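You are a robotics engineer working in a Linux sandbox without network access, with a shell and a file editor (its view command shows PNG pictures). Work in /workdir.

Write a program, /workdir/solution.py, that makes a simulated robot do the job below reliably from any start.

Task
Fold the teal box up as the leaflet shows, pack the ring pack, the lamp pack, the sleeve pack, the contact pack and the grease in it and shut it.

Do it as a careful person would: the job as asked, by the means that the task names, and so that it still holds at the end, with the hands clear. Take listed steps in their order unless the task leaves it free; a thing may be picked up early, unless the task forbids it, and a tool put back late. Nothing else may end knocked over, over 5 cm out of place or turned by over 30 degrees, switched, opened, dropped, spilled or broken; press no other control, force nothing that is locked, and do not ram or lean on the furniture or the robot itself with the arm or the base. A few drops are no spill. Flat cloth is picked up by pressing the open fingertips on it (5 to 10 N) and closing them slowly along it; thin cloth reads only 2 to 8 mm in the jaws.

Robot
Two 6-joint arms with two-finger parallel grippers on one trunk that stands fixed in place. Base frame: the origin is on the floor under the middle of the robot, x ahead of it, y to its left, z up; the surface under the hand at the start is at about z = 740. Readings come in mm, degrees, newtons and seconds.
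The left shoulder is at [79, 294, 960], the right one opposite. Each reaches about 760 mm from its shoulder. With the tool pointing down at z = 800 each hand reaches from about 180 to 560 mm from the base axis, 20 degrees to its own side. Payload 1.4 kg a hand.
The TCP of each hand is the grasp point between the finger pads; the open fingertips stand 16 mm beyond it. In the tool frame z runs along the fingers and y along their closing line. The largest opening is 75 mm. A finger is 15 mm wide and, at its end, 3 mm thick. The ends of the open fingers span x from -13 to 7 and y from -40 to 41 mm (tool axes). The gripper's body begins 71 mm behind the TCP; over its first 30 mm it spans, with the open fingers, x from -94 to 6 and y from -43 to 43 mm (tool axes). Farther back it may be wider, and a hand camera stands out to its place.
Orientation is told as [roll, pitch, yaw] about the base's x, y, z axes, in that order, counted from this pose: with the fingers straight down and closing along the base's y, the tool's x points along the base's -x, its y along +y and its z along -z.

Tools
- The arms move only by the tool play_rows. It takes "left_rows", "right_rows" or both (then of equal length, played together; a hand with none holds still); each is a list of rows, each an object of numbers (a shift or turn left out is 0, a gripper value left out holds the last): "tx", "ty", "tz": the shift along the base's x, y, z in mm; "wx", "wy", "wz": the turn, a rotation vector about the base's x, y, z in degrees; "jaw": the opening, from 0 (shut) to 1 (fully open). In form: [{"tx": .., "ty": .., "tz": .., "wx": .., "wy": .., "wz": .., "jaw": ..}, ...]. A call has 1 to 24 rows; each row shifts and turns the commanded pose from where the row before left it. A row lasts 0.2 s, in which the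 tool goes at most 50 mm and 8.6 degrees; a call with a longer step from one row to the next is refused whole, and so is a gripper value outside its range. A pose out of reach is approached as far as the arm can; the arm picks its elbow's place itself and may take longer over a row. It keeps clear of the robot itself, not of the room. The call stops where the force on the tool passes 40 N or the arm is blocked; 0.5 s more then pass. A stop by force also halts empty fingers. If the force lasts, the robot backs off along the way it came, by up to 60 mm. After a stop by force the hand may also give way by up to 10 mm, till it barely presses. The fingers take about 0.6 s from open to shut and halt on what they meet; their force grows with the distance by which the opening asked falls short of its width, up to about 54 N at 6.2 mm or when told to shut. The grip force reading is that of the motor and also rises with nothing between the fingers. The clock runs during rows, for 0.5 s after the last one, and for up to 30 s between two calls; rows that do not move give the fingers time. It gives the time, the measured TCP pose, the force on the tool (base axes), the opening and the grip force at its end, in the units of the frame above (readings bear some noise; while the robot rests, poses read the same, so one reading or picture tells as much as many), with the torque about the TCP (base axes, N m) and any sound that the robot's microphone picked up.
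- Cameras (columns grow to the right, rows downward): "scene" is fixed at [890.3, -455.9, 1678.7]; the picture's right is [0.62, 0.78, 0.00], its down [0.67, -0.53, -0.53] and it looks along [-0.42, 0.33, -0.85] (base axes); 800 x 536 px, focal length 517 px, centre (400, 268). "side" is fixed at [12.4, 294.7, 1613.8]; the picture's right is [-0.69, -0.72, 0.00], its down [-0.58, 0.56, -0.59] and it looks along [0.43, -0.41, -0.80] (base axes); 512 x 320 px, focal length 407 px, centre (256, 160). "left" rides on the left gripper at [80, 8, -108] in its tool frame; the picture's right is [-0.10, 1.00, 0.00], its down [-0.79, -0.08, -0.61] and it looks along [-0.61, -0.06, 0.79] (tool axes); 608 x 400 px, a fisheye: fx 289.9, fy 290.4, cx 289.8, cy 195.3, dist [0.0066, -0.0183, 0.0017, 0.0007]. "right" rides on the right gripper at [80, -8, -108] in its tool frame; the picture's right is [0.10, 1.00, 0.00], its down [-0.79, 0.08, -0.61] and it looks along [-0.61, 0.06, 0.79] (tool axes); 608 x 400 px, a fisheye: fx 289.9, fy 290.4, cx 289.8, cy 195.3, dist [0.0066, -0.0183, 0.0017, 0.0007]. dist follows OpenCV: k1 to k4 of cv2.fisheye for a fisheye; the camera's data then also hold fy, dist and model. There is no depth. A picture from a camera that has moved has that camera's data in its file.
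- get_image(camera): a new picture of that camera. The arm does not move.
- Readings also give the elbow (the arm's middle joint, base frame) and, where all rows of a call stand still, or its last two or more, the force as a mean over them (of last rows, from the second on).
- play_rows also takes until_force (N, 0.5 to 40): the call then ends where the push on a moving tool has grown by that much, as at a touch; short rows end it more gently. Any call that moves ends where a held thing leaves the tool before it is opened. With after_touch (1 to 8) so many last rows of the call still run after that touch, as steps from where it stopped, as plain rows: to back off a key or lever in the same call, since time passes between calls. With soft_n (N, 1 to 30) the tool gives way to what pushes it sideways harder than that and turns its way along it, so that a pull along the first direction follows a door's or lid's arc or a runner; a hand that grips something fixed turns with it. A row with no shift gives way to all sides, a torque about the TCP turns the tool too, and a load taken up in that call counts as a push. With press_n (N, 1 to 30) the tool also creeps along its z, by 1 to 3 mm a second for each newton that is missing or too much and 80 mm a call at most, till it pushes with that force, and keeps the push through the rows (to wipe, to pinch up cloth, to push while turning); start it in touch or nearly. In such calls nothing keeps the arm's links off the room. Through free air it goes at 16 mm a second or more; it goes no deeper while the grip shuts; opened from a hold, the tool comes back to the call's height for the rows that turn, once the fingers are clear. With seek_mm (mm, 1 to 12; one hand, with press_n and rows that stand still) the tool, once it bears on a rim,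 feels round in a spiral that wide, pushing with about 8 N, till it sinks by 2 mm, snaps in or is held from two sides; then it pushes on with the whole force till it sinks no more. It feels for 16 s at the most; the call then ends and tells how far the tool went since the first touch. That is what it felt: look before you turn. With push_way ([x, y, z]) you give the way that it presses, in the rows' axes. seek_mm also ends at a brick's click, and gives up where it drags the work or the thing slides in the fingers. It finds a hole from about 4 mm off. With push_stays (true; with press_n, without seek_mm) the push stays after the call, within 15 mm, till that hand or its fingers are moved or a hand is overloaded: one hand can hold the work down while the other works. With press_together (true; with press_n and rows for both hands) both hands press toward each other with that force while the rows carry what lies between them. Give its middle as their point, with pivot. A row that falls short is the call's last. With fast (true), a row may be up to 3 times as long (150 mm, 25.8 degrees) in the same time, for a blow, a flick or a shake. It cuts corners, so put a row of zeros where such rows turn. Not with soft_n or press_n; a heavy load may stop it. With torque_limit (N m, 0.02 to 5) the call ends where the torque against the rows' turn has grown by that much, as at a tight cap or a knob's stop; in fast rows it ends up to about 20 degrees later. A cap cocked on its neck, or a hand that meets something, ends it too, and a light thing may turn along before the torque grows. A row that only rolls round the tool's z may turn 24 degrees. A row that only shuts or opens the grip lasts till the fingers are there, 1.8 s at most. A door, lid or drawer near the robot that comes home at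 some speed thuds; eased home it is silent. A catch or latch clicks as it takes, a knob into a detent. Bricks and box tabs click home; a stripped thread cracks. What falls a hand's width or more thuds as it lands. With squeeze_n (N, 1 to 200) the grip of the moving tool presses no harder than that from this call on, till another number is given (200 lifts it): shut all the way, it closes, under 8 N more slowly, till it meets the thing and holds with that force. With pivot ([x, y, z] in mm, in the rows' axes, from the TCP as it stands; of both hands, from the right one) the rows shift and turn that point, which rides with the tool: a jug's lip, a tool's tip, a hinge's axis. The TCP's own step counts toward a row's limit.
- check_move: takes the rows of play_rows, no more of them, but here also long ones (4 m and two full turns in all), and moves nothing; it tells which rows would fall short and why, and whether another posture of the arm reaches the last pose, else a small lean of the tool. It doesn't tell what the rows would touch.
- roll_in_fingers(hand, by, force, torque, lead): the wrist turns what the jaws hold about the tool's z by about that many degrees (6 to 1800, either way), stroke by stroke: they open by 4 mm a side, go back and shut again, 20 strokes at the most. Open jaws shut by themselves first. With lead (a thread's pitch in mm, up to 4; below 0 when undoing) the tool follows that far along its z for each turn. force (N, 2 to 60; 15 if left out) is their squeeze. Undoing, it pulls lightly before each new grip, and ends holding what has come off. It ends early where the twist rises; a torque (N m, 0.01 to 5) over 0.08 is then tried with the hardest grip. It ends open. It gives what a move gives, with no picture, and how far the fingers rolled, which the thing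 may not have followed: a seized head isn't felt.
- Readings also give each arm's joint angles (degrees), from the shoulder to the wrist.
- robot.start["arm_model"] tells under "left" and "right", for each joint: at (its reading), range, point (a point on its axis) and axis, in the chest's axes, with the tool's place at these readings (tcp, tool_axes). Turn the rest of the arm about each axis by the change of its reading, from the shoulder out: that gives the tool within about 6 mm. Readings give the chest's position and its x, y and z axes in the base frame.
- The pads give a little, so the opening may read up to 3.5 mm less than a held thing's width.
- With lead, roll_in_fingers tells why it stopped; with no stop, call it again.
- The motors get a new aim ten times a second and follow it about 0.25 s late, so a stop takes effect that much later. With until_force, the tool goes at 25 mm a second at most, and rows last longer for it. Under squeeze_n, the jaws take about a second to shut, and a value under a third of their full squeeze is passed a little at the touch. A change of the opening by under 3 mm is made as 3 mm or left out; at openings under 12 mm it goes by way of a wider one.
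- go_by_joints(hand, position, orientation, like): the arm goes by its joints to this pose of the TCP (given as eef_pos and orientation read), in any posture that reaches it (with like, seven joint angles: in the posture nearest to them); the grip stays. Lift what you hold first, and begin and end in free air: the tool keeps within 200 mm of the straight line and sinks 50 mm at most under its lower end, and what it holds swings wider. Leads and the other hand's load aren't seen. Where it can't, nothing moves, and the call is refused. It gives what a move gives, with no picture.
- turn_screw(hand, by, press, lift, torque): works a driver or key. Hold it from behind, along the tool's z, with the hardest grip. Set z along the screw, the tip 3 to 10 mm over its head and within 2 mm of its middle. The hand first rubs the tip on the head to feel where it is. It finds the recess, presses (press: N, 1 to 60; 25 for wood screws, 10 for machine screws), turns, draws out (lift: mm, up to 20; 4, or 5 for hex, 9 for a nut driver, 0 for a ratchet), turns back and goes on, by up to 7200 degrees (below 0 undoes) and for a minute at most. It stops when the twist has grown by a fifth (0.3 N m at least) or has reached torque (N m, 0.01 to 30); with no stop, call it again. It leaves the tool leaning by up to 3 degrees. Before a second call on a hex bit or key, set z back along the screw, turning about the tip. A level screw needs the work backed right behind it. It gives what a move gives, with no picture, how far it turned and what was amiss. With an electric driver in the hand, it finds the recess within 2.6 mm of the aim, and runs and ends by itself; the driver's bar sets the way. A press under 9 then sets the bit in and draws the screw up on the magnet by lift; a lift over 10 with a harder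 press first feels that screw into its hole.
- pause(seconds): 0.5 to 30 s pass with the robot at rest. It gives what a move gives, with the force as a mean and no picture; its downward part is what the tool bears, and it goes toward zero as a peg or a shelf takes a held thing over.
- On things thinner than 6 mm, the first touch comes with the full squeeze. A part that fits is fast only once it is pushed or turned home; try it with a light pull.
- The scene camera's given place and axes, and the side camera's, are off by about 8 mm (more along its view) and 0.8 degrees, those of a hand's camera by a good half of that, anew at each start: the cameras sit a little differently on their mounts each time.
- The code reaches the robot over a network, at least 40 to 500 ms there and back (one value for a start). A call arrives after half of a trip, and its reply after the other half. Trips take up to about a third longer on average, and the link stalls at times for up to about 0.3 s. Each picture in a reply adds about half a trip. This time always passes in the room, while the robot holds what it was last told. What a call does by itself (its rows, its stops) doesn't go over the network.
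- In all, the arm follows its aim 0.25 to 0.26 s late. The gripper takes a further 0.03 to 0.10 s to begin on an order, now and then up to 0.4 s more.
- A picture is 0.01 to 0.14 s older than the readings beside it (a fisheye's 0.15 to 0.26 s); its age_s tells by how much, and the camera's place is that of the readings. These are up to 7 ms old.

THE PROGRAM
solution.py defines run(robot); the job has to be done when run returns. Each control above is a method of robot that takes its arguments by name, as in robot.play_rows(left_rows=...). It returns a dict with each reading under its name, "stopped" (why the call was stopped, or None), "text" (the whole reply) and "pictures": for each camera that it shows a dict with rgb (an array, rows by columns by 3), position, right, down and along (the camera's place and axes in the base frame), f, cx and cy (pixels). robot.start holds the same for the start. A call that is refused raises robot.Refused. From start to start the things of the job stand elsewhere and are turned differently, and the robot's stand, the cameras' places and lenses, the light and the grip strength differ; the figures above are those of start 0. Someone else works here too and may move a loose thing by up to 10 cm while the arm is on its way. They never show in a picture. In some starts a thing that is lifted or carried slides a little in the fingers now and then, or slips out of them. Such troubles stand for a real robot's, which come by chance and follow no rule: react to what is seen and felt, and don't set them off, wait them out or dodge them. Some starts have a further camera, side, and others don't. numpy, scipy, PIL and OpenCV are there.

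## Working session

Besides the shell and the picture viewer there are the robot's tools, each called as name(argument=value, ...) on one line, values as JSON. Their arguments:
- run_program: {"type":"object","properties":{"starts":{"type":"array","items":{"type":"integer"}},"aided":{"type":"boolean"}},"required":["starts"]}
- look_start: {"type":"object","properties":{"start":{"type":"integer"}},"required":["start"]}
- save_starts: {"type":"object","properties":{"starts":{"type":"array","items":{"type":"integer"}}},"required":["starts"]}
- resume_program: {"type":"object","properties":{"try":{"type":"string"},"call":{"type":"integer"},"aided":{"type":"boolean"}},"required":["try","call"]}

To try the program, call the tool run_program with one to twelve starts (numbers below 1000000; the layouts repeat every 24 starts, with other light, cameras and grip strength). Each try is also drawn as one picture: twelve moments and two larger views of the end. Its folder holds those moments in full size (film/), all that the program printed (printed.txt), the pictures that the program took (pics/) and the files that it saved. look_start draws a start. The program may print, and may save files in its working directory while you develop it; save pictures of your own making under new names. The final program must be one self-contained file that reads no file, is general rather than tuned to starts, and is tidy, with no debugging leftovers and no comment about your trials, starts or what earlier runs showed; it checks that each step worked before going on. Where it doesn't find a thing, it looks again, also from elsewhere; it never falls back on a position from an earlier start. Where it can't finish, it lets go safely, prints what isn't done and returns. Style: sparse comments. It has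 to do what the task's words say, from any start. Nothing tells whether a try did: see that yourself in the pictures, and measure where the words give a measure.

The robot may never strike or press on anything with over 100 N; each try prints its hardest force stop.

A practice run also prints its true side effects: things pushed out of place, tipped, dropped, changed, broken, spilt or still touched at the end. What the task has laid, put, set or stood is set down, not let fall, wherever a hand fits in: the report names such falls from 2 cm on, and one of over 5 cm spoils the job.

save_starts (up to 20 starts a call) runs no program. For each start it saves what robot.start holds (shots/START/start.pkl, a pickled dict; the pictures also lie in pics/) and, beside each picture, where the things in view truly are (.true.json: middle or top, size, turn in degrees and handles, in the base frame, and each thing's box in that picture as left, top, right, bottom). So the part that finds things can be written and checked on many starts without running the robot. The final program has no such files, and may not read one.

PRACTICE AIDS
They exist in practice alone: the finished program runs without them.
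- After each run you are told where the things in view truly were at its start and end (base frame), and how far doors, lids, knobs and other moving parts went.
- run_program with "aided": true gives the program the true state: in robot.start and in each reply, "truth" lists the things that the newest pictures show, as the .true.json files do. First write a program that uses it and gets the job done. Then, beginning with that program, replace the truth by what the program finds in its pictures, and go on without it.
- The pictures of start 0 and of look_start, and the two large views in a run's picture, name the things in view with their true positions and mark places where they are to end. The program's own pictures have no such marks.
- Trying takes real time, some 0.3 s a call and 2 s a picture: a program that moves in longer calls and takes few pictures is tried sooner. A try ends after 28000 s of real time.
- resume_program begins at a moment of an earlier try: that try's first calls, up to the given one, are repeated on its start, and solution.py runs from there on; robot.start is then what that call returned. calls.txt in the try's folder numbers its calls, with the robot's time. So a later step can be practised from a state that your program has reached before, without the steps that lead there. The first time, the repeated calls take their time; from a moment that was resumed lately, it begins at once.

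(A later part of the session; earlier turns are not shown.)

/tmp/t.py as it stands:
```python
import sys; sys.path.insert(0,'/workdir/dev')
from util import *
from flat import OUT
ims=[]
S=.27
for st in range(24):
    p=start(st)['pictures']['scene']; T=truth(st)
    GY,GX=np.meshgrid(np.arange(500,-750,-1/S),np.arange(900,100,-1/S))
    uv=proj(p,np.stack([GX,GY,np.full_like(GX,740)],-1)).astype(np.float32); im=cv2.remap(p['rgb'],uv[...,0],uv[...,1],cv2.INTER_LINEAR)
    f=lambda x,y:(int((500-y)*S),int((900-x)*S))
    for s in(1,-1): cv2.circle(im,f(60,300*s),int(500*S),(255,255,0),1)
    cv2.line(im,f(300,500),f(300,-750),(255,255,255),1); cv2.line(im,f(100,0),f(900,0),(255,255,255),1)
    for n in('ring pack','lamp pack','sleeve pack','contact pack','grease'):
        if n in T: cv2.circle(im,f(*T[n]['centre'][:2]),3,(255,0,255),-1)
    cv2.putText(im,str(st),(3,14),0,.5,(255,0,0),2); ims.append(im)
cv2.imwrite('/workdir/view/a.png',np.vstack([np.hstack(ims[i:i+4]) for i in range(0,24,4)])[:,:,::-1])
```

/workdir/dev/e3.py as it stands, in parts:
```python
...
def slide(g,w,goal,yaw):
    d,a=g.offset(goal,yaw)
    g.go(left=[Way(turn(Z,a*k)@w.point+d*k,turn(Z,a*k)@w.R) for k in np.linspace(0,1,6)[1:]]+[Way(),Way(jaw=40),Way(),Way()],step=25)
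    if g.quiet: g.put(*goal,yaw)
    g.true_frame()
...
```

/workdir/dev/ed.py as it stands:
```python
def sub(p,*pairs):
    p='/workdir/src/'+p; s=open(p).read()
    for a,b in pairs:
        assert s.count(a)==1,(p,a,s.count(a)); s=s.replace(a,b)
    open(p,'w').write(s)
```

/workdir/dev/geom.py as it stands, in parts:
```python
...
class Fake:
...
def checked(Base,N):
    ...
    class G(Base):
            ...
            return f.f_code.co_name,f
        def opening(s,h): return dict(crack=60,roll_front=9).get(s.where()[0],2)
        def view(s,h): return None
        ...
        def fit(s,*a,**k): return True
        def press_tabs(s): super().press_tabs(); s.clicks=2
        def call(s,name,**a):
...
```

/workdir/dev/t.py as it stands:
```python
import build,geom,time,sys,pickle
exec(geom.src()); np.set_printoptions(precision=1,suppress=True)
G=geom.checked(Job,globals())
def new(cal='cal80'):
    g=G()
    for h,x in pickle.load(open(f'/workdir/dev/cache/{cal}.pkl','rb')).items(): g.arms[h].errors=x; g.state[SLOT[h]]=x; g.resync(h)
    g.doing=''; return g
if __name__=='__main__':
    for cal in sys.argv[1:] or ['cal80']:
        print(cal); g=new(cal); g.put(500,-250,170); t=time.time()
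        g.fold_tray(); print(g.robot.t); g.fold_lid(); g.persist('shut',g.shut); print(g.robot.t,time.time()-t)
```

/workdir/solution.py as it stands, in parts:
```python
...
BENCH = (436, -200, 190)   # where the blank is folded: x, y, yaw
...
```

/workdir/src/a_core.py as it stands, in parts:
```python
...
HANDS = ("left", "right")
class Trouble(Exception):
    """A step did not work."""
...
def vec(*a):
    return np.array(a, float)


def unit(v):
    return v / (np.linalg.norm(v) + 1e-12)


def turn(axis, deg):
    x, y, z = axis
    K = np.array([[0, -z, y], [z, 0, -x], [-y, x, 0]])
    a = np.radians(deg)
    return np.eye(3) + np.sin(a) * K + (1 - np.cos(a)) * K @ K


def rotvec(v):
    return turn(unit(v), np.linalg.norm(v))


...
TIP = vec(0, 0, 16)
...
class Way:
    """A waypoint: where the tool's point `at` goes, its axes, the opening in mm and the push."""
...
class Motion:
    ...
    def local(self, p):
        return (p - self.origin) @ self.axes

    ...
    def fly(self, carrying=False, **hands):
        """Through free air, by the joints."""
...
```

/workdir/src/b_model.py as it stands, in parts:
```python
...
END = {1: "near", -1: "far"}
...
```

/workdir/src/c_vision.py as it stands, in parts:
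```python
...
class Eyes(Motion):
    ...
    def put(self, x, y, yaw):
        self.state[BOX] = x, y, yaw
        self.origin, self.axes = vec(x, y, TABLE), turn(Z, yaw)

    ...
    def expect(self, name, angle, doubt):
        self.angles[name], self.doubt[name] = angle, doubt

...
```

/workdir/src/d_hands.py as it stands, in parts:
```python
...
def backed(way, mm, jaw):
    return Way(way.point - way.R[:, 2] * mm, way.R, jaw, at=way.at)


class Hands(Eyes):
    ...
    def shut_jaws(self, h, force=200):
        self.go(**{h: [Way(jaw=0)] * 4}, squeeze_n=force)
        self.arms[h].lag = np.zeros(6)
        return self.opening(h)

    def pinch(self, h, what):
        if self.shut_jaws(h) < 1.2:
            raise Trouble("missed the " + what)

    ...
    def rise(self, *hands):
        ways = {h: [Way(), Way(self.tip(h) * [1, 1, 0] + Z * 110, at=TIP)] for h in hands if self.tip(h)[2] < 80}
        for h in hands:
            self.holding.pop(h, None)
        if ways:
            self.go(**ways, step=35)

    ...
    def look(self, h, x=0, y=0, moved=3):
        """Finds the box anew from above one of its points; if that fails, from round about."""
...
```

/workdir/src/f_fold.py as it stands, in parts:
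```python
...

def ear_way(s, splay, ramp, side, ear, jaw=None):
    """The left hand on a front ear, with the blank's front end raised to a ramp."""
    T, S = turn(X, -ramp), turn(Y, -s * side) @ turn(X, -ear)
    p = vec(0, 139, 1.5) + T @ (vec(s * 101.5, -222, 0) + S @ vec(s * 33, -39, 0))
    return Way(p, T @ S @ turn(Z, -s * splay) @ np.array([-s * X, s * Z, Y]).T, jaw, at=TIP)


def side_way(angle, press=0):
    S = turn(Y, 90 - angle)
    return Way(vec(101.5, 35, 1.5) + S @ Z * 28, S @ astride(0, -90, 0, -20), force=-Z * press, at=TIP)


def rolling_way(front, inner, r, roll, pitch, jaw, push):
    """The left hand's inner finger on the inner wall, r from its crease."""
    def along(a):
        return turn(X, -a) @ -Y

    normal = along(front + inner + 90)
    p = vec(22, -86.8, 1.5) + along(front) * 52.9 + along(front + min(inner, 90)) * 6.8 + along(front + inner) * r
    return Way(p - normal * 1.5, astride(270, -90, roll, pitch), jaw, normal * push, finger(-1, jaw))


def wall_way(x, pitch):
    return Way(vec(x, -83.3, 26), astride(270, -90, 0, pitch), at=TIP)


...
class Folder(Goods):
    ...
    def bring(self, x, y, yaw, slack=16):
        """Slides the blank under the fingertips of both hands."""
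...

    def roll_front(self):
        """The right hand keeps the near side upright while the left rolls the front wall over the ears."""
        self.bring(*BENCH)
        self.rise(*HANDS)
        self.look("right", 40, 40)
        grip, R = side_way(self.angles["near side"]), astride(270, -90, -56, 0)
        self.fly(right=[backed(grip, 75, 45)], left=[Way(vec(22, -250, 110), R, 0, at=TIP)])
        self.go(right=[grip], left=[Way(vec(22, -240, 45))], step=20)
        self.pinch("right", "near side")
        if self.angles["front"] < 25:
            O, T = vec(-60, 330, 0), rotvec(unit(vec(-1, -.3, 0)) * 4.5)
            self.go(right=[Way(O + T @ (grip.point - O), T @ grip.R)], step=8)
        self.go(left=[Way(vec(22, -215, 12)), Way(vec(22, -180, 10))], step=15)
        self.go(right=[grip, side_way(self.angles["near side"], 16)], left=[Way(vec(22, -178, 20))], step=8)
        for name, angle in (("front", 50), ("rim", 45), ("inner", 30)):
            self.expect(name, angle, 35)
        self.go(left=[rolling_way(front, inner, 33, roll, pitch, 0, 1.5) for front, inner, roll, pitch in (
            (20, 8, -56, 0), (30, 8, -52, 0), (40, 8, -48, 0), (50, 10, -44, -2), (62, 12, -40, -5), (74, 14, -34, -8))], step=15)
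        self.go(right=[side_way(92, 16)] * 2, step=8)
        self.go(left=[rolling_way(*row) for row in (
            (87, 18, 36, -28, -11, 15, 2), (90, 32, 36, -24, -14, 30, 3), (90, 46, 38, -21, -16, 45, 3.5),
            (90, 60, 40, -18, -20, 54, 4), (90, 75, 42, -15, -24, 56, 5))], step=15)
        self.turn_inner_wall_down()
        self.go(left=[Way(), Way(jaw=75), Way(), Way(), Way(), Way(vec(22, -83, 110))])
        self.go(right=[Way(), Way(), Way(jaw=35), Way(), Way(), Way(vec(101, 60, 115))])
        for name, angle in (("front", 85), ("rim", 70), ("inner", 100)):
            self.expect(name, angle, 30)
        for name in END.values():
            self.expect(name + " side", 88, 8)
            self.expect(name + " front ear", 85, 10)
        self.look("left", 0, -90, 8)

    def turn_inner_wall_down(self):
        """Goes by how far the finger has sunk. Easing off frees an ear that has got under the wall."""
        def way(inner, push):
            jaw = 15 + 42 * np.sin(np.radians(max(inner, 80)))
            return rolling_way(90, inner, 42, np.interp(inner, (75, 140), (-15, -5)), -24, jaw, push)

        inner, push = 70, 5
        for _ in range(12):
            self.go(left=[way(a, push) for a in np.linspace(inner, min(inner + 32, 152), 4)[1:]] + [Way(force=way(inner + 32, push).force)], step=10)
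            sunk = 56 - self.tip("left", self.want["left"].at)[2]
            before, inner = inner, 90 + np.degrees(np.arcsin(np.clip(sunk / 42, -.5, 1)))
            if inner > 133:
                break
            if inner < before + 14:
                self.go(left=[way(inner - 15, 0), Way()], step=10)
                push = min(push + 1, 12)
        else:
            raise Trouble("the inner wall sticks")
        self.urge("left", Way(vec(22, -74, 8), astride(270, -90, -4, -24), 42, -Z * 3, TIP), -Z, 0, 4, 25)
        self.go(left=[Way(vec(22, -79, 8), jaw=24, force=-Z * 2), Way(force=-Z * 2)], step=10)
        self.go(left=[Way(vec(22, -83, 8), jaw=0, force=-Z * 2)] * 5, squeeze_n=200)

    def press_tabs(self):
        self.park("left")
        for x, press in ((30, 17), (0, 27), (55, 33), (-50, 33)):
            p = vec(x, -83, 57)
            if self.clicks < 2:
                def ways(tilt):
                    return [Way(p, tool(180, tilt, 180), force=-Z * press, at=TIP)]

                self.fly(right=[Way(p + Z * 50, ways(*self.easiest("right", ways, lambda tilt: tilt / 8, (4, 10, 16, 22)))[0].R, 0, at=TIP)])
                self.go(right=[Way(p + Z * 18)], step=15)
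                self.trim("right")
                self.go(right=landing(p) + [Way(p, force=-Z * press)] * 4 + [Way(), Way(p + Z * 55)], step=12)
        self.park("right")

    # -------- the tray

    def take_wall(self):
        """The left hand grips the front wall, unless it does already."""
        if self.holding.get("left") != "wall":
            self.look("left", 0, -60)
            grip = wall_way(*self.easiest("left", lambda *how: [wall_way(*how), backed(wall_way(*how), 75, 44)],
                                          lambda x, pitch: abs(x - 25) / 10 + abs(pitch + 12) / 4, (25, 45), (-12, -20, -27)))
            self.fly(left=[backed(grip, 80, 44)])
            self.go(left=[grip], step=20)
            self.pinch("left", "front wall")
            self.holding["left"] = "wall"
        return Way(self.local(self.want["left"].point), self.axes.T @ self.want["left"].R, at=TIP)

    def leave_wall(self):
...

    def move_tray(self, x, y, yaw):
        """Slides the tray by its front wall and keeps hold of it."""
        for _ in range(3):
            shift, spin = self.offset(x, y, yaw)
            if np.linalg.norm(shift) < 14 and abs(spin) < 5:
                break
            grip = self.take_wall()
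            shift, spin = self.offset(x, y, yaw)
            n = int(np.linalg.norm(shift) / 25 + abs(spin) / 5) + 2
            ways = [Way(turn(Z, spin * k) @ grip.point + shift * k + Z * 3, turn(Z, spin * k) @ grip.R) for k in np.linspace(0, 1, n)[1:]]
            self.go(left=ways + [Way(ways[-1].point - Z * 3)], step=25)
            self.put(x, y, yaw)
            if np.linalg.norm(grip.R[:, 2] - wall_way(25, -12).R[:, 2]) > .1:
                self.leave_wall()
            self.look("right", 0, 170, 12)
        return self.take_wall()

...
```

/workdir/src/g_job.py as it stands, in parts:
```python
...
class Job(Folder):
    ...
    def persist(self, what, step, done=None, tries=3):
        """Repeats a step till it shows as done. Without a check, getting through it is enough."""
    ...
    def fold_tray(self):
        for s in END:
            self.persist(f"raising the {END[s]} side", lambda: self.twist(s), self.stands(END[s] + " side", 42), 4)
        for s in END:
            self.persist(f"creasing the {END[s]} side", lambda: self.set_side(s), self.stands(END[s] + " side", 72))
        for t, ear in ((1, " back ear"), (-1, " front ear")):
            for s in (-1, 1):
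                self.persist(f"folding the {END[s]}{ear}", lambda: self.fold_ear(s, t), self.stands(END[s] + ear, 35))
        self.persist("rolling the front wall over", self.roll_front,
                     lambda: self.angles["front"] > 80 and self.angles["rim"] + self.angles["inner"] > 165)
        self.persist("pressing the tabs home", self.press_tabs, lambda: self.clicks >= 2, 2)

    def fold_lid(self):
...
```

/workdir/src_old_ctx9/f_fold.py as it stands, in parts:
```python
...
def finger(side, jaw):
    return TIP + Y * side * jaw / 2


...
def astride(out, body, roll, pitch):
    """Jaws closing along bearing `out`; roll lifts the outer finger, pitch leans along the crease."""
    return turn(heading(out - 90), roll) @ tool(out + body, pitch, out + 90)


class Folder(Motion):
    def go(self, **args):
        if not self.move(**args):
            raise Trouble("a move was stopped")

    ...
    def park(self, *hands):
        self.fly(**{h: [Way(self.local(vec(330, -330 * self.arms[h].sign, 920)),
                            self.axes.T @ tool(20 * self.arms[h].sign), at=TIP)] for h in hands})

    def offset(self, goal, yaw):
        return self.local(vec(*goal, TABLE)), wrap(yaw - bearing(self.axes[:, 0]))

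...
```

View /workdir/runs/070_start32/film.png

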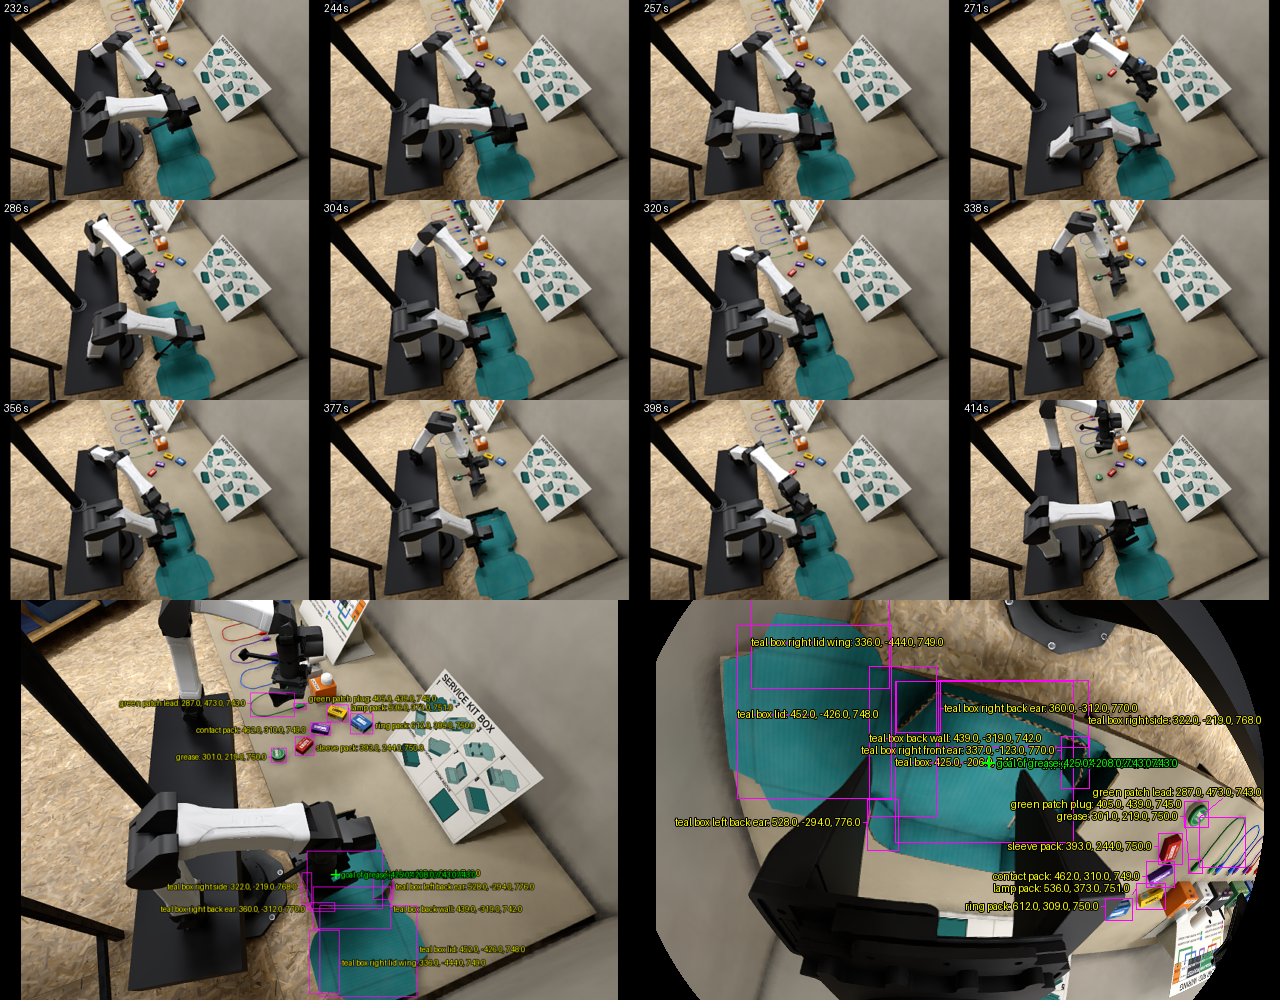

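```bash
cd /workdir/dev && cat > /tmp/e.py <<'EOF'
from ed import sub
s=open('/workdir/src/f_fold.py').read()
i=s.index('    def press_tabs(self):'); j=s.index('    # -------- the tray')
s=s[:i]+'''    def press_tabs(self):
        """Still pinching the wall, the left hand leans along it till the gripper's rail bears on the rim."""
        grip = wall_way(GRIP_X, -24, 9)
        self.slide(grip, 405, -85, 205)
        self.go(left=[Way(jaw=0)] * 2, squeeze_n=12)
        self.go(left=[wall_way(GRIP_X + 8 * k, -24 + 46 * k, 9 + 14 * k * k) for k in np.linspace(0, 1, 7)[1:]])
        for press in (15, 25, 33, 38):
            if self.clicks < 2:
                self.go(left=[Way(force=-Z * press, at=vec(-88, 0, -72))] * 4, step=8)
        self.go(left=[Way(), wall_way(GRIP_X, 10, 22), wall_way(GRIP_X, -12)], step=12)
        self.shut_jaws("left")
        self.holding["left"] = "wall"

'''+s[j:]
i=s.index('def rolling_way'); j=s.index('    def press_tabs')
s=s[:i]+s[i:j].replace('vec(22,','vec(GRIP_X,')+s[j:]
open('/workdir/src/f_fold.py','w').write(s)
sub('f_fold.py',
('''def ear_way(''','''GRIP_X = 30   # where along the front wall the left hand works


def ear_way('''),
('''def wall_way(x, pitch):
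    return Way(vec(x, -83.3, 26),''','''def wall_way(x, pitch, z=26):
    return Way(vec(x, -83.3, z),'''),
('''        self.go(left=[Way(), Way(jaw=75), Way(), Way(), Way(), Way(vec(GRIP_X, -83, 110))])
''',''),
('''        for name, angle in (("front", 85), ("rim", 70), ("inner", 100)):
            self.expect(name, angle, 30)
''','''        self.park("right")
        self.press_tabs()
        for name, angle in (("front", 90), ("rim", 80), ("inner", 100)):
            self.expect(name, angle, 2)
'''),
('''        self.look("left", 0, -90, 8)
''','''        self.look("right", 0, 170, 12)
'''),
('''            grip = self.take_wall()
            shift, spin = self.offset(x, y, yaw)
            n = int(np.linalg.norm(shift) / 25 + abs(spin) / 5) + 2
            ways = [Way(turn(Z, spin * k) @ grip.point + shift * k + Z * 3, turn(Z, spin * k) @ grip.R) for k in np.linspace(0, 1, n)[1:]]
            self.go(left=ways + [Way(ways[-1].point - Z * 3)], step=25)
            self.put(x, y, yaw)
''','''            grip = self.take_wall()
            self.slide(grip, x, y, yaw)
'''),
('''    def move_tray(self''','''    def slide(self, grip, x, y, yaw):
        shift, spin = self.offset(x, y, yaw)
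        n = int(np.linalg.norm(shift) / 25 + abs(spin) / 5) + 2
        ways = [Way(turn(Z, spin * k) @ grip.point + shift * k + Z * 3, turn(Z, spin * k) @ grip.R, at=TIP)
                for k in np.linspace(0, 1, n)[1:]]
        self.go(left=ways + [Way(ways[-1].point - Z * 3)], step=25)
        self.put(x, y, yaw)

    def move_tray(self'''))
sub('g_job.py',
('''self.roll_front,
                     lambda: self.angles["front"] > 80 and self.angles["rim"] + self.angles["inner"] > 165)
        self.persist("pressing the tabs home", self.press_tabs, lambda: self.clicks >= 2, 2)
''','''self.roll_front, lambda: self.clicks >= 2, 1)
'''))
EOF
PYTHONPATH=. python3 /tmp/e.py && timeout 550 python3 t.py cal80 2>&1 | grep -i "rolling\|error\|line"; cd ..; python3 dev/build.py HELP=True "RESUME=('069_start32',10)" UNTIL=12
```

```text
  rolling the front wall over/rise:727 body 2 rRBe
  rolling the front wall over/turn_inner_wall_down:1288 body 4 lI
  rolling the front wall over/turn_inner_wall_down:1298 body 2 lI
  rolling the front wall over/turn_inner_wall_down:1299 body 2 lI
  rolling the front wall over/turn_inner_wall_down:1300 body 1 lI
  rolling the front wall over/slide:1338 body 2 lI
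  rolling the front wall over/press_tabs:1306 body 3 lI
  rolling the front wall over/press_tabs:1307 body 2 lI
  rolling the front wall over/press_tabs:1310 body 1 lI
  rolling the front wall over/press_tabs:1310 body -15 ltable
  rolling the front wall over/press_tabs:1310 body -38 ltable
  rolling the front wall over/press_tabs:1310 body -38 ltable
  rolling the front wall over/press_tabs:1311 body -15 ltable
```

resume_program(try="069_start32", call=149, aided=true)

```text
start 32: the program ran to its end; ended at 403 s after 67 calls; force stops 0; side effects: none; picture: runs/071_start32/film.png
truly, at the start (base frame, mm): teal box middle [505.0, 21.0, 741.0], turned 161.0 degrees; ring pack middle [612.0, 309.0, 750.0], turned -54.0 degrees; teal box inside top [505.0, 19.0, 743.0], turned 161.0 degrees; lamp pack middle [536.0, 373.0, 751.0], turned -38.0 degrees; sleeve pack middle [393.0, 244.0, 750.0], turned -137.0 degrees; contact pack middle [462.0, 310.0, 749.0], turned 155.0 degrees; grease middle [301.0, 219.0, 750.0], turned -89.0 degrees; teal box right back ear middle [347.0, -43.0, 741.0], turned to 0.0 degrees (shut 90.0, open 0.0); teal box right side middle [384.0, 63.0, 741.0], turned to 0.0 degrees (shut 90.0, open 0.0); teal box right lid wing middle [320.0, -152.0, 741.0], turned to 0.0 degrees (shut 90.0, open 0.0); teal box back wall middle [468.0, -86.0, 741.0], turned to -0.0 degrees (shut 90.0, open 0.0); teal box right front ear middle [422.0, 169.0, 741.0], turned to -0.0 degrees (shut 90.0, open 0.0); teal box lid middle [432.0, -188.0, 741.0], turned to 0.0 degrees (shut 90.0, open 0.0); green patch lead middle [287.0, 473.0, 743.0]; green patch plug middle [405.0, 439.0, 745.0], turned -78.0 degrees; teal box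 front wall middle [543.0, 128.0, 741.0], turned to -0.0 degrees (shut 90.0, open 0.0)
truly, at the end (base frame, mm): teal box middle [420.0, -132.0, 742.0], turned -166.0 degrees; ring pack middle [612.0, 309.0, 750.0], turned -54.0 degrees; teal box inside top [421.0, -134.0, 744.0], turned -166.0 degrees; lamp pack middle [536.0, 373.0, 751.0], turned -38.0 degrees; sleeve pack middle [393.0, 244.0, 750.0], turned -137.0 degrees; contact pack middle [462.0, 310.0, 749.0], turned 155.0 degrees; grease middle [301.0, 219.0, 750.0], turned -89.0 degrees; teal box right back ear middle [371.0, -244.0, 769.0], turned to 62.3 degrees (shut 90.0, open 0.0); teal box right lid wing middle [361.0, -378.0, 746.0], turned to 1.4 degrees (shut 90.0, open 0.0); teal box right side middle [322.0, -156.0, 769.0], turned to 91.3 degrees (shut 90.0, open 0.0); teal box back wall middle [448.0, -242.0, 742.0], turned to -1.5 degrees (shut 90.0, open 0.0); teal box lid middle [474.0, -346.0, 745.0], turned to 3.9 degrees (shut 90.0, open 0.0); green patch plug middle [405.0, 439.0, 745.0], turned -78.0 degrees; green patch lead middle [287.0, 473.0, 743.0]; teal box left back ear middle [520.0, -210.0, 770.0], turned to 55.2 degrees (shut 90.0, open 0.0); teal box right front ear middle [331.0, -68.0, 767.0], turned to 89.6 degrees (shut 90.0, open 0.0)
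truly, parts that move: teal box right back ear turns from 90 (shut) to 0 (open) degrees: 0 at the start, 0 to 62.4 on the way, 62.3 at the end; teal box right side turns from 90 (shut) to 0 (open) degrees: 0 at the start, 0 to 92 on the way, 91.3 at the end; teal box right lid wing turns from 90 (shut) to 0 (open) degrees: 0 at the start, 0 to 1.7 on the way, 1.4 at the end; teal box back wall turns from 90 (shut) to 0 (open) degrees: -0 at the start, -2.1 to 1.8 on the way, -1.5 at the end; teal box right front ear turns from 90 (shut) to 0 (open) degrees: -0 at the start, -0 to 90.1 on the way, 89.6 at the end; teal box lid turns from 90 (shut) to 0 (open) degrees: 0 at the start, 0 to 7.1 on the way, 3.9 at the end; teal box front wall turns from 90 (shut) to 0 (open) degrees: -0 at the start, -0 to 90.5 on the way, 89.6 at the end; teal box left back ear turns from 90 (shut) to 0 (open) degrees: 55.4 at the start, 55.2 to 55.4 on the way, 55.2 at the end
```

```bash
cd /workdir; cut -c1-200 runs/071_*/out.txt | tail -n +12
```

```text
#160 roll_front t=306 r[106 34 29] e[5 -1 0] F[1 -1 14] o2/55 | R=92 RFe=89
#161 roll_front t=308 l[32 -43 71] e[2 -3 3] F[1 -4 5] o57/0 | RFe=90 F=90 T=62 I=14 LFe=110 L=80
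#162 turn_inner_wall_down t=310 l[31 -42 58] e[1 -4 11] F[1 -3 7] o57/0 | T=66 I=27 LFe=111 L=86
#163 turn_inner_wall_down t=311 l[29 -43 56] e[-1 -1 21] F[6 -8 10] o51/1 | T=67 I=28 L=87
#164 turn_inner_wall_down t=314 l[30 -41 69] e[0 -1 1] F[0 0 1] o57/0 | T=60 I=21 LFe=95 L=86
#165 turn_inner_wall_down t=316 l[29 -56 30] e[-1 -12 -3] F[0 -1 4] o50/0 | F=89 T=74 I=63 LFe=92 L=88
#166 turn_inner_wall_down t=318 l[30 -77 11] e[0 -18 -7] F[2 -1 3] o35/1 | I=97 LFe=90
#167 turn_inner_wall_down t=319 l[32 -72 5] e[2 2 -3] F[2 -4 3] o42/1 | F=88 T=66 I=78 LFe=89 L=87
#168 turn_inner_wall_down t=320 l[32 -77 6] e[2 2 -2] F[-2 2 2] o25/2 | F=89 I=96 LFe=90
#169 turn_inner_wall_down t=322 l[31 -84 6] e[1 -1 -2] F[-4 5 2] o9/55 | 430,-210,187 F=90 T=70 I=110 L=88
#170 roll_front t=324 r[102 60 115] e[1 0 0] F[1 -2 -2] o35/0 | 430,-210,187 t2 z744 B=-2 T=71 I=109
#171 park t=327 r[118 74 190] e[1 -2 0] F[1 1 -2] o35/0 | 
#172 slide t=330 l[71 -195 10] e[1 4 1] F[-2 4 -2] o8/53 | 399,-90,204 t1 z743 R=91 B=0
#173 press_tabs t=331 l[32 -81 9] e[2 3 0] F[0 0 0] o9/13 | 398,-89,204 t1 z743 I=110
#174 press_tabs t=332 l[37 -81 27] e[-1 2 4] F[4 -5 2] o9/14 | 403,-89,204 t8 z755 T=70
#175 press_tabs t=335 l[-76 -83 68] e[1 0 -4] F[2 -3 12] o9/14 | 402,-87,204 t3 z748 
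#176 press_tabs t=337 l[-76 -83 67] e[1 0 -5] F[1 -2 22] o9/14 | 402,-87,204 t3 z747 T=73 I=107
#177 press_tabs t=339 ['heard: click, click'] l[-74 -86 60] e[3 -3 -12] F[2 0 28] o9/14 | 402,-87,204 t2 z745 T=80 I=100 L=89
#178 press_tabs t=342 l[34 -83 29] e[4 1 3] F[-2 5 0] o9/15 | 404,-84,204 t17 z772 B=2
#179 press_tabs t=344 l[34 -83 29] e[4 0 3] F[0 -1 0] o8/55 | 
#180 look t=345 r[68 149 176] e[0 -1 1] F[-6 2 2] o35/0 | Lid=7
 fit right BAD 114/93 e[1. -1. 1.] HELPED
== 11 bending the near wing after #181 real 5
#182 slide t=348 l[21 -32 31] e[1 0 5] F[1 -1 0] o8/55 | 426,-133,194 t19 z775 
#183 look t=349 r[70 151 173] e[0 -3 -2] F[-2 1 1] o35/0 | 425,-133,194 t18 z775 
 fit right BAD 117/88 e[-4. -2. -1.] HELPED
#185 bend t=351 l[20 -90 66] e[3 -3 -4] F[2 -1 0] o8/55 | 439,-120,197 t9 z813 Rw=1 Lid=6
#186 bend t=353 r[129 224 184] e[2 -2 1] F[-2 4 1] o64/0 | 
#187 bend t=355 r[96 234 136] e[2 0 3] F[1 2 3] o64/0 | 
#188 bend t=357 r[80 229 143] e[2 -3 1] F[1 -1 -1] o0/43 | 439,-120,198 t9 z813 
#189 bend t=359 r[135 224 190] e[2 -1 -1] F[-1 0 -4] o50/0 | 
#190 bend t=361 l[36 -81 32] e[2 0 6] F[-4 5 -1] o8/55 | 423,-134,194 t18 z775 Rw=2
#191 look t=363 r[125 208 176] e[2 -1 1] F[1 -1 0] o50/0 | 
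 fit right BAD 67/81 e[2. 1. 0.] Rw:30/2 HELPED
#193 bend t=365 l[19 -92 64] e[3 -5 -6] F[4 -5 -2] o8/55 | 438,-119,197 t9 z810 Rw=1
#194 bend t=367 r[131 226 183] e[4 -1 0] F[1 0 0] o64/0 | 
#195 bend t=369 r[97 234 137] e[2 0 3] F[0 -1 2] o64/0 | 
#196 bend t=371 r[80 230 143] e[2 -2 1] F[2 -1 -1] o0/38 | 
#197 bend t=373 r[136 222 189] e[3 -3 -2] F[-2 2 0] o50/0 | 
#198 bend t=375 l[34 -83 28] e[2 -1 2] F[2 -3 2] o8/55 | 421,-134,193 t15 z768 Rw=2
#199 look t=377 r[123 207 176] e[1 -1 1] F[2 -1 0] o50/0 | 
 fit right BAD 82/74 e[2. 0. 1.] Rw:30/2 HELPED
#201 bend t=379 l[18 -90 64] e[3 -4 -5] F[7 -8 -1] o8/55 | 438,-120,197 t10 z808 Rw=1
#202 bend t=381 r[130 226 184] e[3 0 1] F[-2 0 4] o64/0 | 
#203 bend t=383 r[97 234 138] e[2 -1 4] F[-1 1 3] o64/0 | 
#204 bend t=385 r[82 230 145] e[4 -2 3] F[2 -1 -1] o0/42 | 439,-120,197 t10 z808 
#205 bend t=387 r[136 223 191] e[3 -3 -1] F[-2 0 -1] o50/0 | 
#206 bend t=388 l[33 -82 30] e[1 -1 4] F[3 -8 1] o8/54 | 422,-134,193 t15 z770 Rw=2
#207 look t=391 r[125 208 176] e[2 -1 1] F[1 0 0] o50/0 | 
 fit right BAD 86/72 e[-1. 0. 0.] Rw:30/2 HELPED
#209 let_go t=392 l[36 -82 30] e[1 0 0] F[-5 6 -1] o8/55 | 421,-134,194 t15 z770 
#210 let_go t=395 l[44 -84 105] e[1 -2 -5] F[2 -3 -2] o75/0 | 420,-132,194 Rw=1 T=79
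#211 let_go t=396 r[126 208 176] e[0 0 0] F[-1 0 0] o50/0 | 
#212 let_go t=397 r[127 207 177] e[1 0 1] F[-2 1 1] o75/0 | 
#213 park t=400 l[-13 -444 190] e[-5 0 0] F[-5 3 1] o75/0 | B=-2 Lid=4
#214 restate t=401 | 
#215 park t=402 r[131 141 192] e[4 0 2] F[5 0 -4] o75/0 | 
#216 restate t=403 | 
Not done: bending the near wing (it failed every time), and all that comes after it.
```

```bash
cd /workdir/dev && cat > /tmp/e.py <<'EOF'
from ed import sub
s=open('/workdir/src/f_fold.py').read()
i=s.index('    def roll_front(self):'); j=s.index('    def turn_inner_wall_down')
s=s[:i]+'''    def roll_front(self):
        """The right hand keeps the near side upright while the left rolls the front wall over the ears."""
        self.bring(*BENCH)
        self.rise(*HANDS)
        self.look("right", 40, 40)
        front, hooked = self.angles["front"], self.angles["rim"] + self.angles["inner"] > 40
        grip, at = side_way(self.angles["near side"]), finger(1, 75 * hooked)
        self.fly(right=[backed(grip, 75, 45)], left=[Way(vec(GRIP_X, -250, 110), astride(270, -90, -56, 0), 75 * hooked, at=at)])
        self.go(right=[grip], left=[Way(vec(GRIP_X, -240, 45))], step=20)
        self.pinch("right", "near side")
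        if front < 25:
            O, T = vec(-60, 330, 0), rotvec(unit(vec(-1, -.3, 0)) * 4.5)
            self.go(right=[Way(O + T @ (grip.point - O), T @ grip.R)], step=8)
        y = -135 if hooked else -180
        self.go(left=[Way(vec(GRIP_X, y - 35, 12)), Way(vec(GRIP_X, y, 10))], step=15)
        self.go(right=[grip, side_way(self.angles["near side"], 16)], left=[Way(vec(GRIP_X, y + 2, 20))], step=8)
        for name, angle in (("front", 50), ("rim", 40), ("inner", 40)):
            self.expect(name, angle, 35)
        if hooked:
            first = [hooking_way(*row) for row in ((35, -56, 0, 75), (50, -54, -2, 75), (62, -48, -5, 75), (74, -42, -10, 75))]
            then = [hooking_way(*row) for row in ((84, -36, -16, 75), (92, -32, -22, 75), (92, -30, -24, 56), (92, -15, -24, 56))]
        else:
            first = [rolling_way(front, inner, 33, roll, pitch, 0, 1.5) for front, inner, roll, pitch in (
                (20, 8, -56, 0), (30, 8, -52, 0), (40, 8, -48, 0), (50, 10, -44, -2), (62, 12, -40, -5), (74, 14, -34, -8))]
            then = [rolling_way(*row) for row in (
                (87, 18, 36, -28, -11, 15, 2), (90, 32, 36, -24, -14, 30, 3), (90, 46, 38, -21, -16, 45, 3.5),
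                (90, 60, 40, -18, -20, 54, 4), (90, 75, 42, -15, -24, 56, 5))]
        self.go(left=first, step=15)
        self.go(right=[side_way(92, 16)] * 2, step=8)
        self.go(left=then, step=15)
        self.turn_inner_wall_down(90 if hooked else 74)
        self.go(right=[Way(), Way(), Way(jaw=35), Way(), Way(), Way(vec(101, 60, 115))])
        self.park("right")

'''+s[j:]
i=s.index('    def press_tabs(self):'); j=s.index('    # -------- the tray')
s=s[:i]+'''    def lock_front(self):
        """Still pinching the double wall, the left hand leans along it till the gripper's rail presses the tabs home."""
        if self.angles["front"] > 80 and self.angles["rim"] + self.angles["inner"] > 160:
            self.take_wall()
        else:
            self.roll_front()
        if not 6 < self.opening("left") < 13:
            raise Trouble("the inner wall is not down")
        self.slide(self.grip(), 405, -85, 205)
        self.go(left=[Way(jaw=0)] * 2, squeeze_n=8)
        self.go(left=[wall_way(GRIP_X + 12 * k, -24 + 44 * k, 9 + 14 * k * k) for k in np.linspace(0, 1, 7)[1:]])
        for press in (18, 27, 35, 41):
            if self.clicks < 2:
                self.go(left=[Way(force=-Z * press, at=vec(-88, 0, -72))] * 5, step=8)
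        self.go(left=[Way(at=TIP), Way()] + [Way(jaw=75)] * 4 + [Way(vec(GRIP_X, -83, 110))], step=15, squeeze_n=200)
        self.holding.clear()
        for name, angle in (("front", 90), ("rim", 80), ("inner", 100), *((f"{end} {part}", 90) for end in END.values() for part in ("side", "front ear"))):
            self.expect(name, angle, 2 if self.clicks else 35)
        self.look("left", 0, -60, 12)

'''+s[j:]
open('/workdir/src/f_fold.py','w').write(s)
sub('f_fold.py',
('''def wall_way(''','''def hooking_way(front, roll, pitch, jaw):
    """The left hand's outer finger under the front wall."""
    p = vec(GRIP_X, -86.8, 1.5) + turn(X, -front) @ vec(0, -38, -2)
    return Way(p, astride(270, -90, roll, pitch), jaw, turn(X, -front) @ Z * 2.5, finger(1, jaw))


def wall_way('''),
('turn_inner_wall_down(self):','turn_inner_wall_down(self, inner):'),
('''        inner, push = 70, 5
''','''        push = 5
'''),
('''        return Way(self.local(self.want["left"].point), self.axes.T @ self.want["left"].R, at=TIP)
''','''        return self.grip()

    def grip(self):
        return Way(self.local(self.want["left"].point), self.axes.T @ self.want["left"].R, at=TIP)
'''))
sub('g_job.py',('self.roll_front, lambda: self.clicks >= 2, 1)','self.lock_front, lambda: self.clicks > 0)'))
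sub('../dev/geom.py',('def press_tabs(s): super().press_tabs(); s.clicks=2','def lock_front(s): super().lock_front(); s.clicks=2; s.angles.update(front=90)'),('roll_front=9','lock_front=9'))
EOF
PYTHONPATH=. python3 /tmp/e.py && timeout 550 python3 t.py cal80 2>&1 | grep -i "rolling\|error\|line"; cd ..; python3 dev/build.py HELP=True "RESUME=('069_start32',10)" UNTIL=18
```

```text
  rolling the front wall over/rise:727 body 2 rRBe
  rolling the front wall over/turn_inner_wall_down:1295 body 2 lI
  rolling the front wall over/turn_inner_wall_down:1305 body 1 lI
  rolling the front wall over/turn_inner_wall_down:1306 body 2 lI
  rolling the front wall over/turn_inner_wall_down:1307 body 2 lI
  rolling the front wall over/slide:1355 body 2 lI
  rolling the front wall over/lock_front:1318 body 2 lI
  rolling the front wall over/lock_front:1319 body 1 lI
  rolling the front wall over/lock_front:1322 body 1 lI
  rolling the front wall over/lock_front:1322 body -16 ltable
  rolling the front wall over/lock_front:1322 body -34 ltable
  rolling the front wall over/lock_front:1322 body -34 ltable
  rolling the front wall over/lock_front:1323 room 2l-j4 body -4 ltable
```

resume_program(try="069_start32", call=149, aided=true)

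```text
start 32: the program ran to its end; ended at 600 s after 154 calls; force stops 0; side effects: none; picture: runs/072_start32/film.png
truly, at the start (base frame, mm): teal box middle [505.0, 21.0, 741.0], turned 161.0 degrees; ring pack middle [612.0, 309.0, 750.0], turned -54.0 degrees; teal box inside top [505.0, 19.0, 743.0], turned 161.0 degrees; lamp pack middle [536.0, 373.0, 751.0], turned -38.0 degrees; sleeve pack middle [393.0, 244.0, 750.0], turned -137.0 degrees; contact pack middle [462.0, 310.0, 749.0], turned 155.0 degrees; grease middle [301.0, 219.0, 750.0], turned -89.0 degrees; teal box right back ear middle [347.0, -43.0, 741.0], turned to 0.0 degrees (shut 90.0, open 0.0); teal box right side middle [384.0, 63.0, 741.0], turned to 0.0 degrees (shut 90.0, open 0.0); teal box right lid wing middle [320.0, -152.0, 741.0], turned to 0.0 degrees (shut 90.0, open 0.0); teal box back wall middle [468.0, -86.0, 741.0], turned to -0.0 degrees (shut 90.0, open 0.0); teal box right front ear middle [422.0, 169.0, 741.0], turned to -0.0 degrees (shut 90.0, open 0.0); teal box lid middle [432.0, -188.0, 741.0], turned to 0.0 degrees (shut 90.0, open 0.0); green patch lead middle [287.0, 473.0, 743.0]; green patch plug middle [405.0, 439.0, 745.0], turned -78.0 degrees; teal box front wall middle [543.0, 128.0, 741.0], turned to -0.0 degrees (shut 90.0, open 0.0)
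truly, at the end (base frame, mm): teal box middle [399.0, -25.0, 741.0], turned -153.0 degrees; ring pack middle [612.0, 309.0, 750.0], turned -54.0 degrees; teal box inside top [399.0, -27.0, 743.0], turned -153.0 degrees; lamp pack middle [536.0, 373.0, 751.0], turned -38.0 degrees; sleeve pack middle [393.0, 244.0, 750.0], turned -137.0 degrees; contact pack middle [462.0, 310.0, 749.0], turned 155.0 degrees; grease middle [301.0, 219.0, 750.0], turned -89.0 degrees; teal box right lid wing middle [393.0, -225.0, 850.0], turned to 90.5 degrees (shut 90.0, open 0.0); teal box wall top middle [360.0, 49.0, 796.0], turned to 69.6 degrees (shut 90.0, open 0.0); teal box inner wall middle [362.0, 46.0, 771.0], turned to 108.9 degrees (shut 90.0, open 0.0); teal box front wall middle [359.0, 52.0, 768.0], turned to 89.8 degrees (shut 90.0, open 0.0); teal box right front ear middle [295.0, 15.0, 769.0], turned to 89.6 degrees (shut 90.0, open 0.0); teal box right side middle [308.0, -72.0, 768.0], turned to 88.5 degrees (shut 90.0, open 0.0); teal box left front ear middle [425.0, 83.0, 769.0], turned to 89.6 degrees (shut 90.0, open 0.0); teal box lid flap middle [508.0, -236.0, 909.0], turned to 66.1 degrees (shut 90.0, open 0.0); teal box left side middle [489.0, 22.0, 768.0], turned to 88.5 degrees (shut 90.0, open 0.0)
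truly, parts that move: teal box right back ear turns from 90 (shut) to 0 (open) degrees: 0 at the start, 0 to 172 on the way, 93.9 at the end; teal box right side turns from 90 (shut) to 0 (open) degrees: 0 at the start, 0 to 91.9 on the way, 88.5 at the end; teal box right lid wing turns from 90 (shut) to 0 (open) degrees: 0 at the start, 0 to 172 on the way, 90.5 at the end; teal box back wall turns from 90 (shut) to 0 (open) degrees: -0 at the start, -3.9 to 37.9 on the way, 37.9 at the end; teal box right front ear turns from 90 (shut) to 0 (open) degrees: -0 at the start, -0 to 90.1 on the way, 89.6 at the end; teal box lid turns from 90 (shut) to 0 (open) degrees: 0 at the start, -3.1 to 10.7 on the way, 9.7 at the end; teal box front wall turns from 90 (shut) to 0 (open) degrees: -0 at the start, -0 to 90.5 on the way, 89.8 at the end; teal box left back ear turns from 90 (shut) to 0 (open) degrees: 55.4 at the start, 55.1 to 172 on the way, 93 at the end
```

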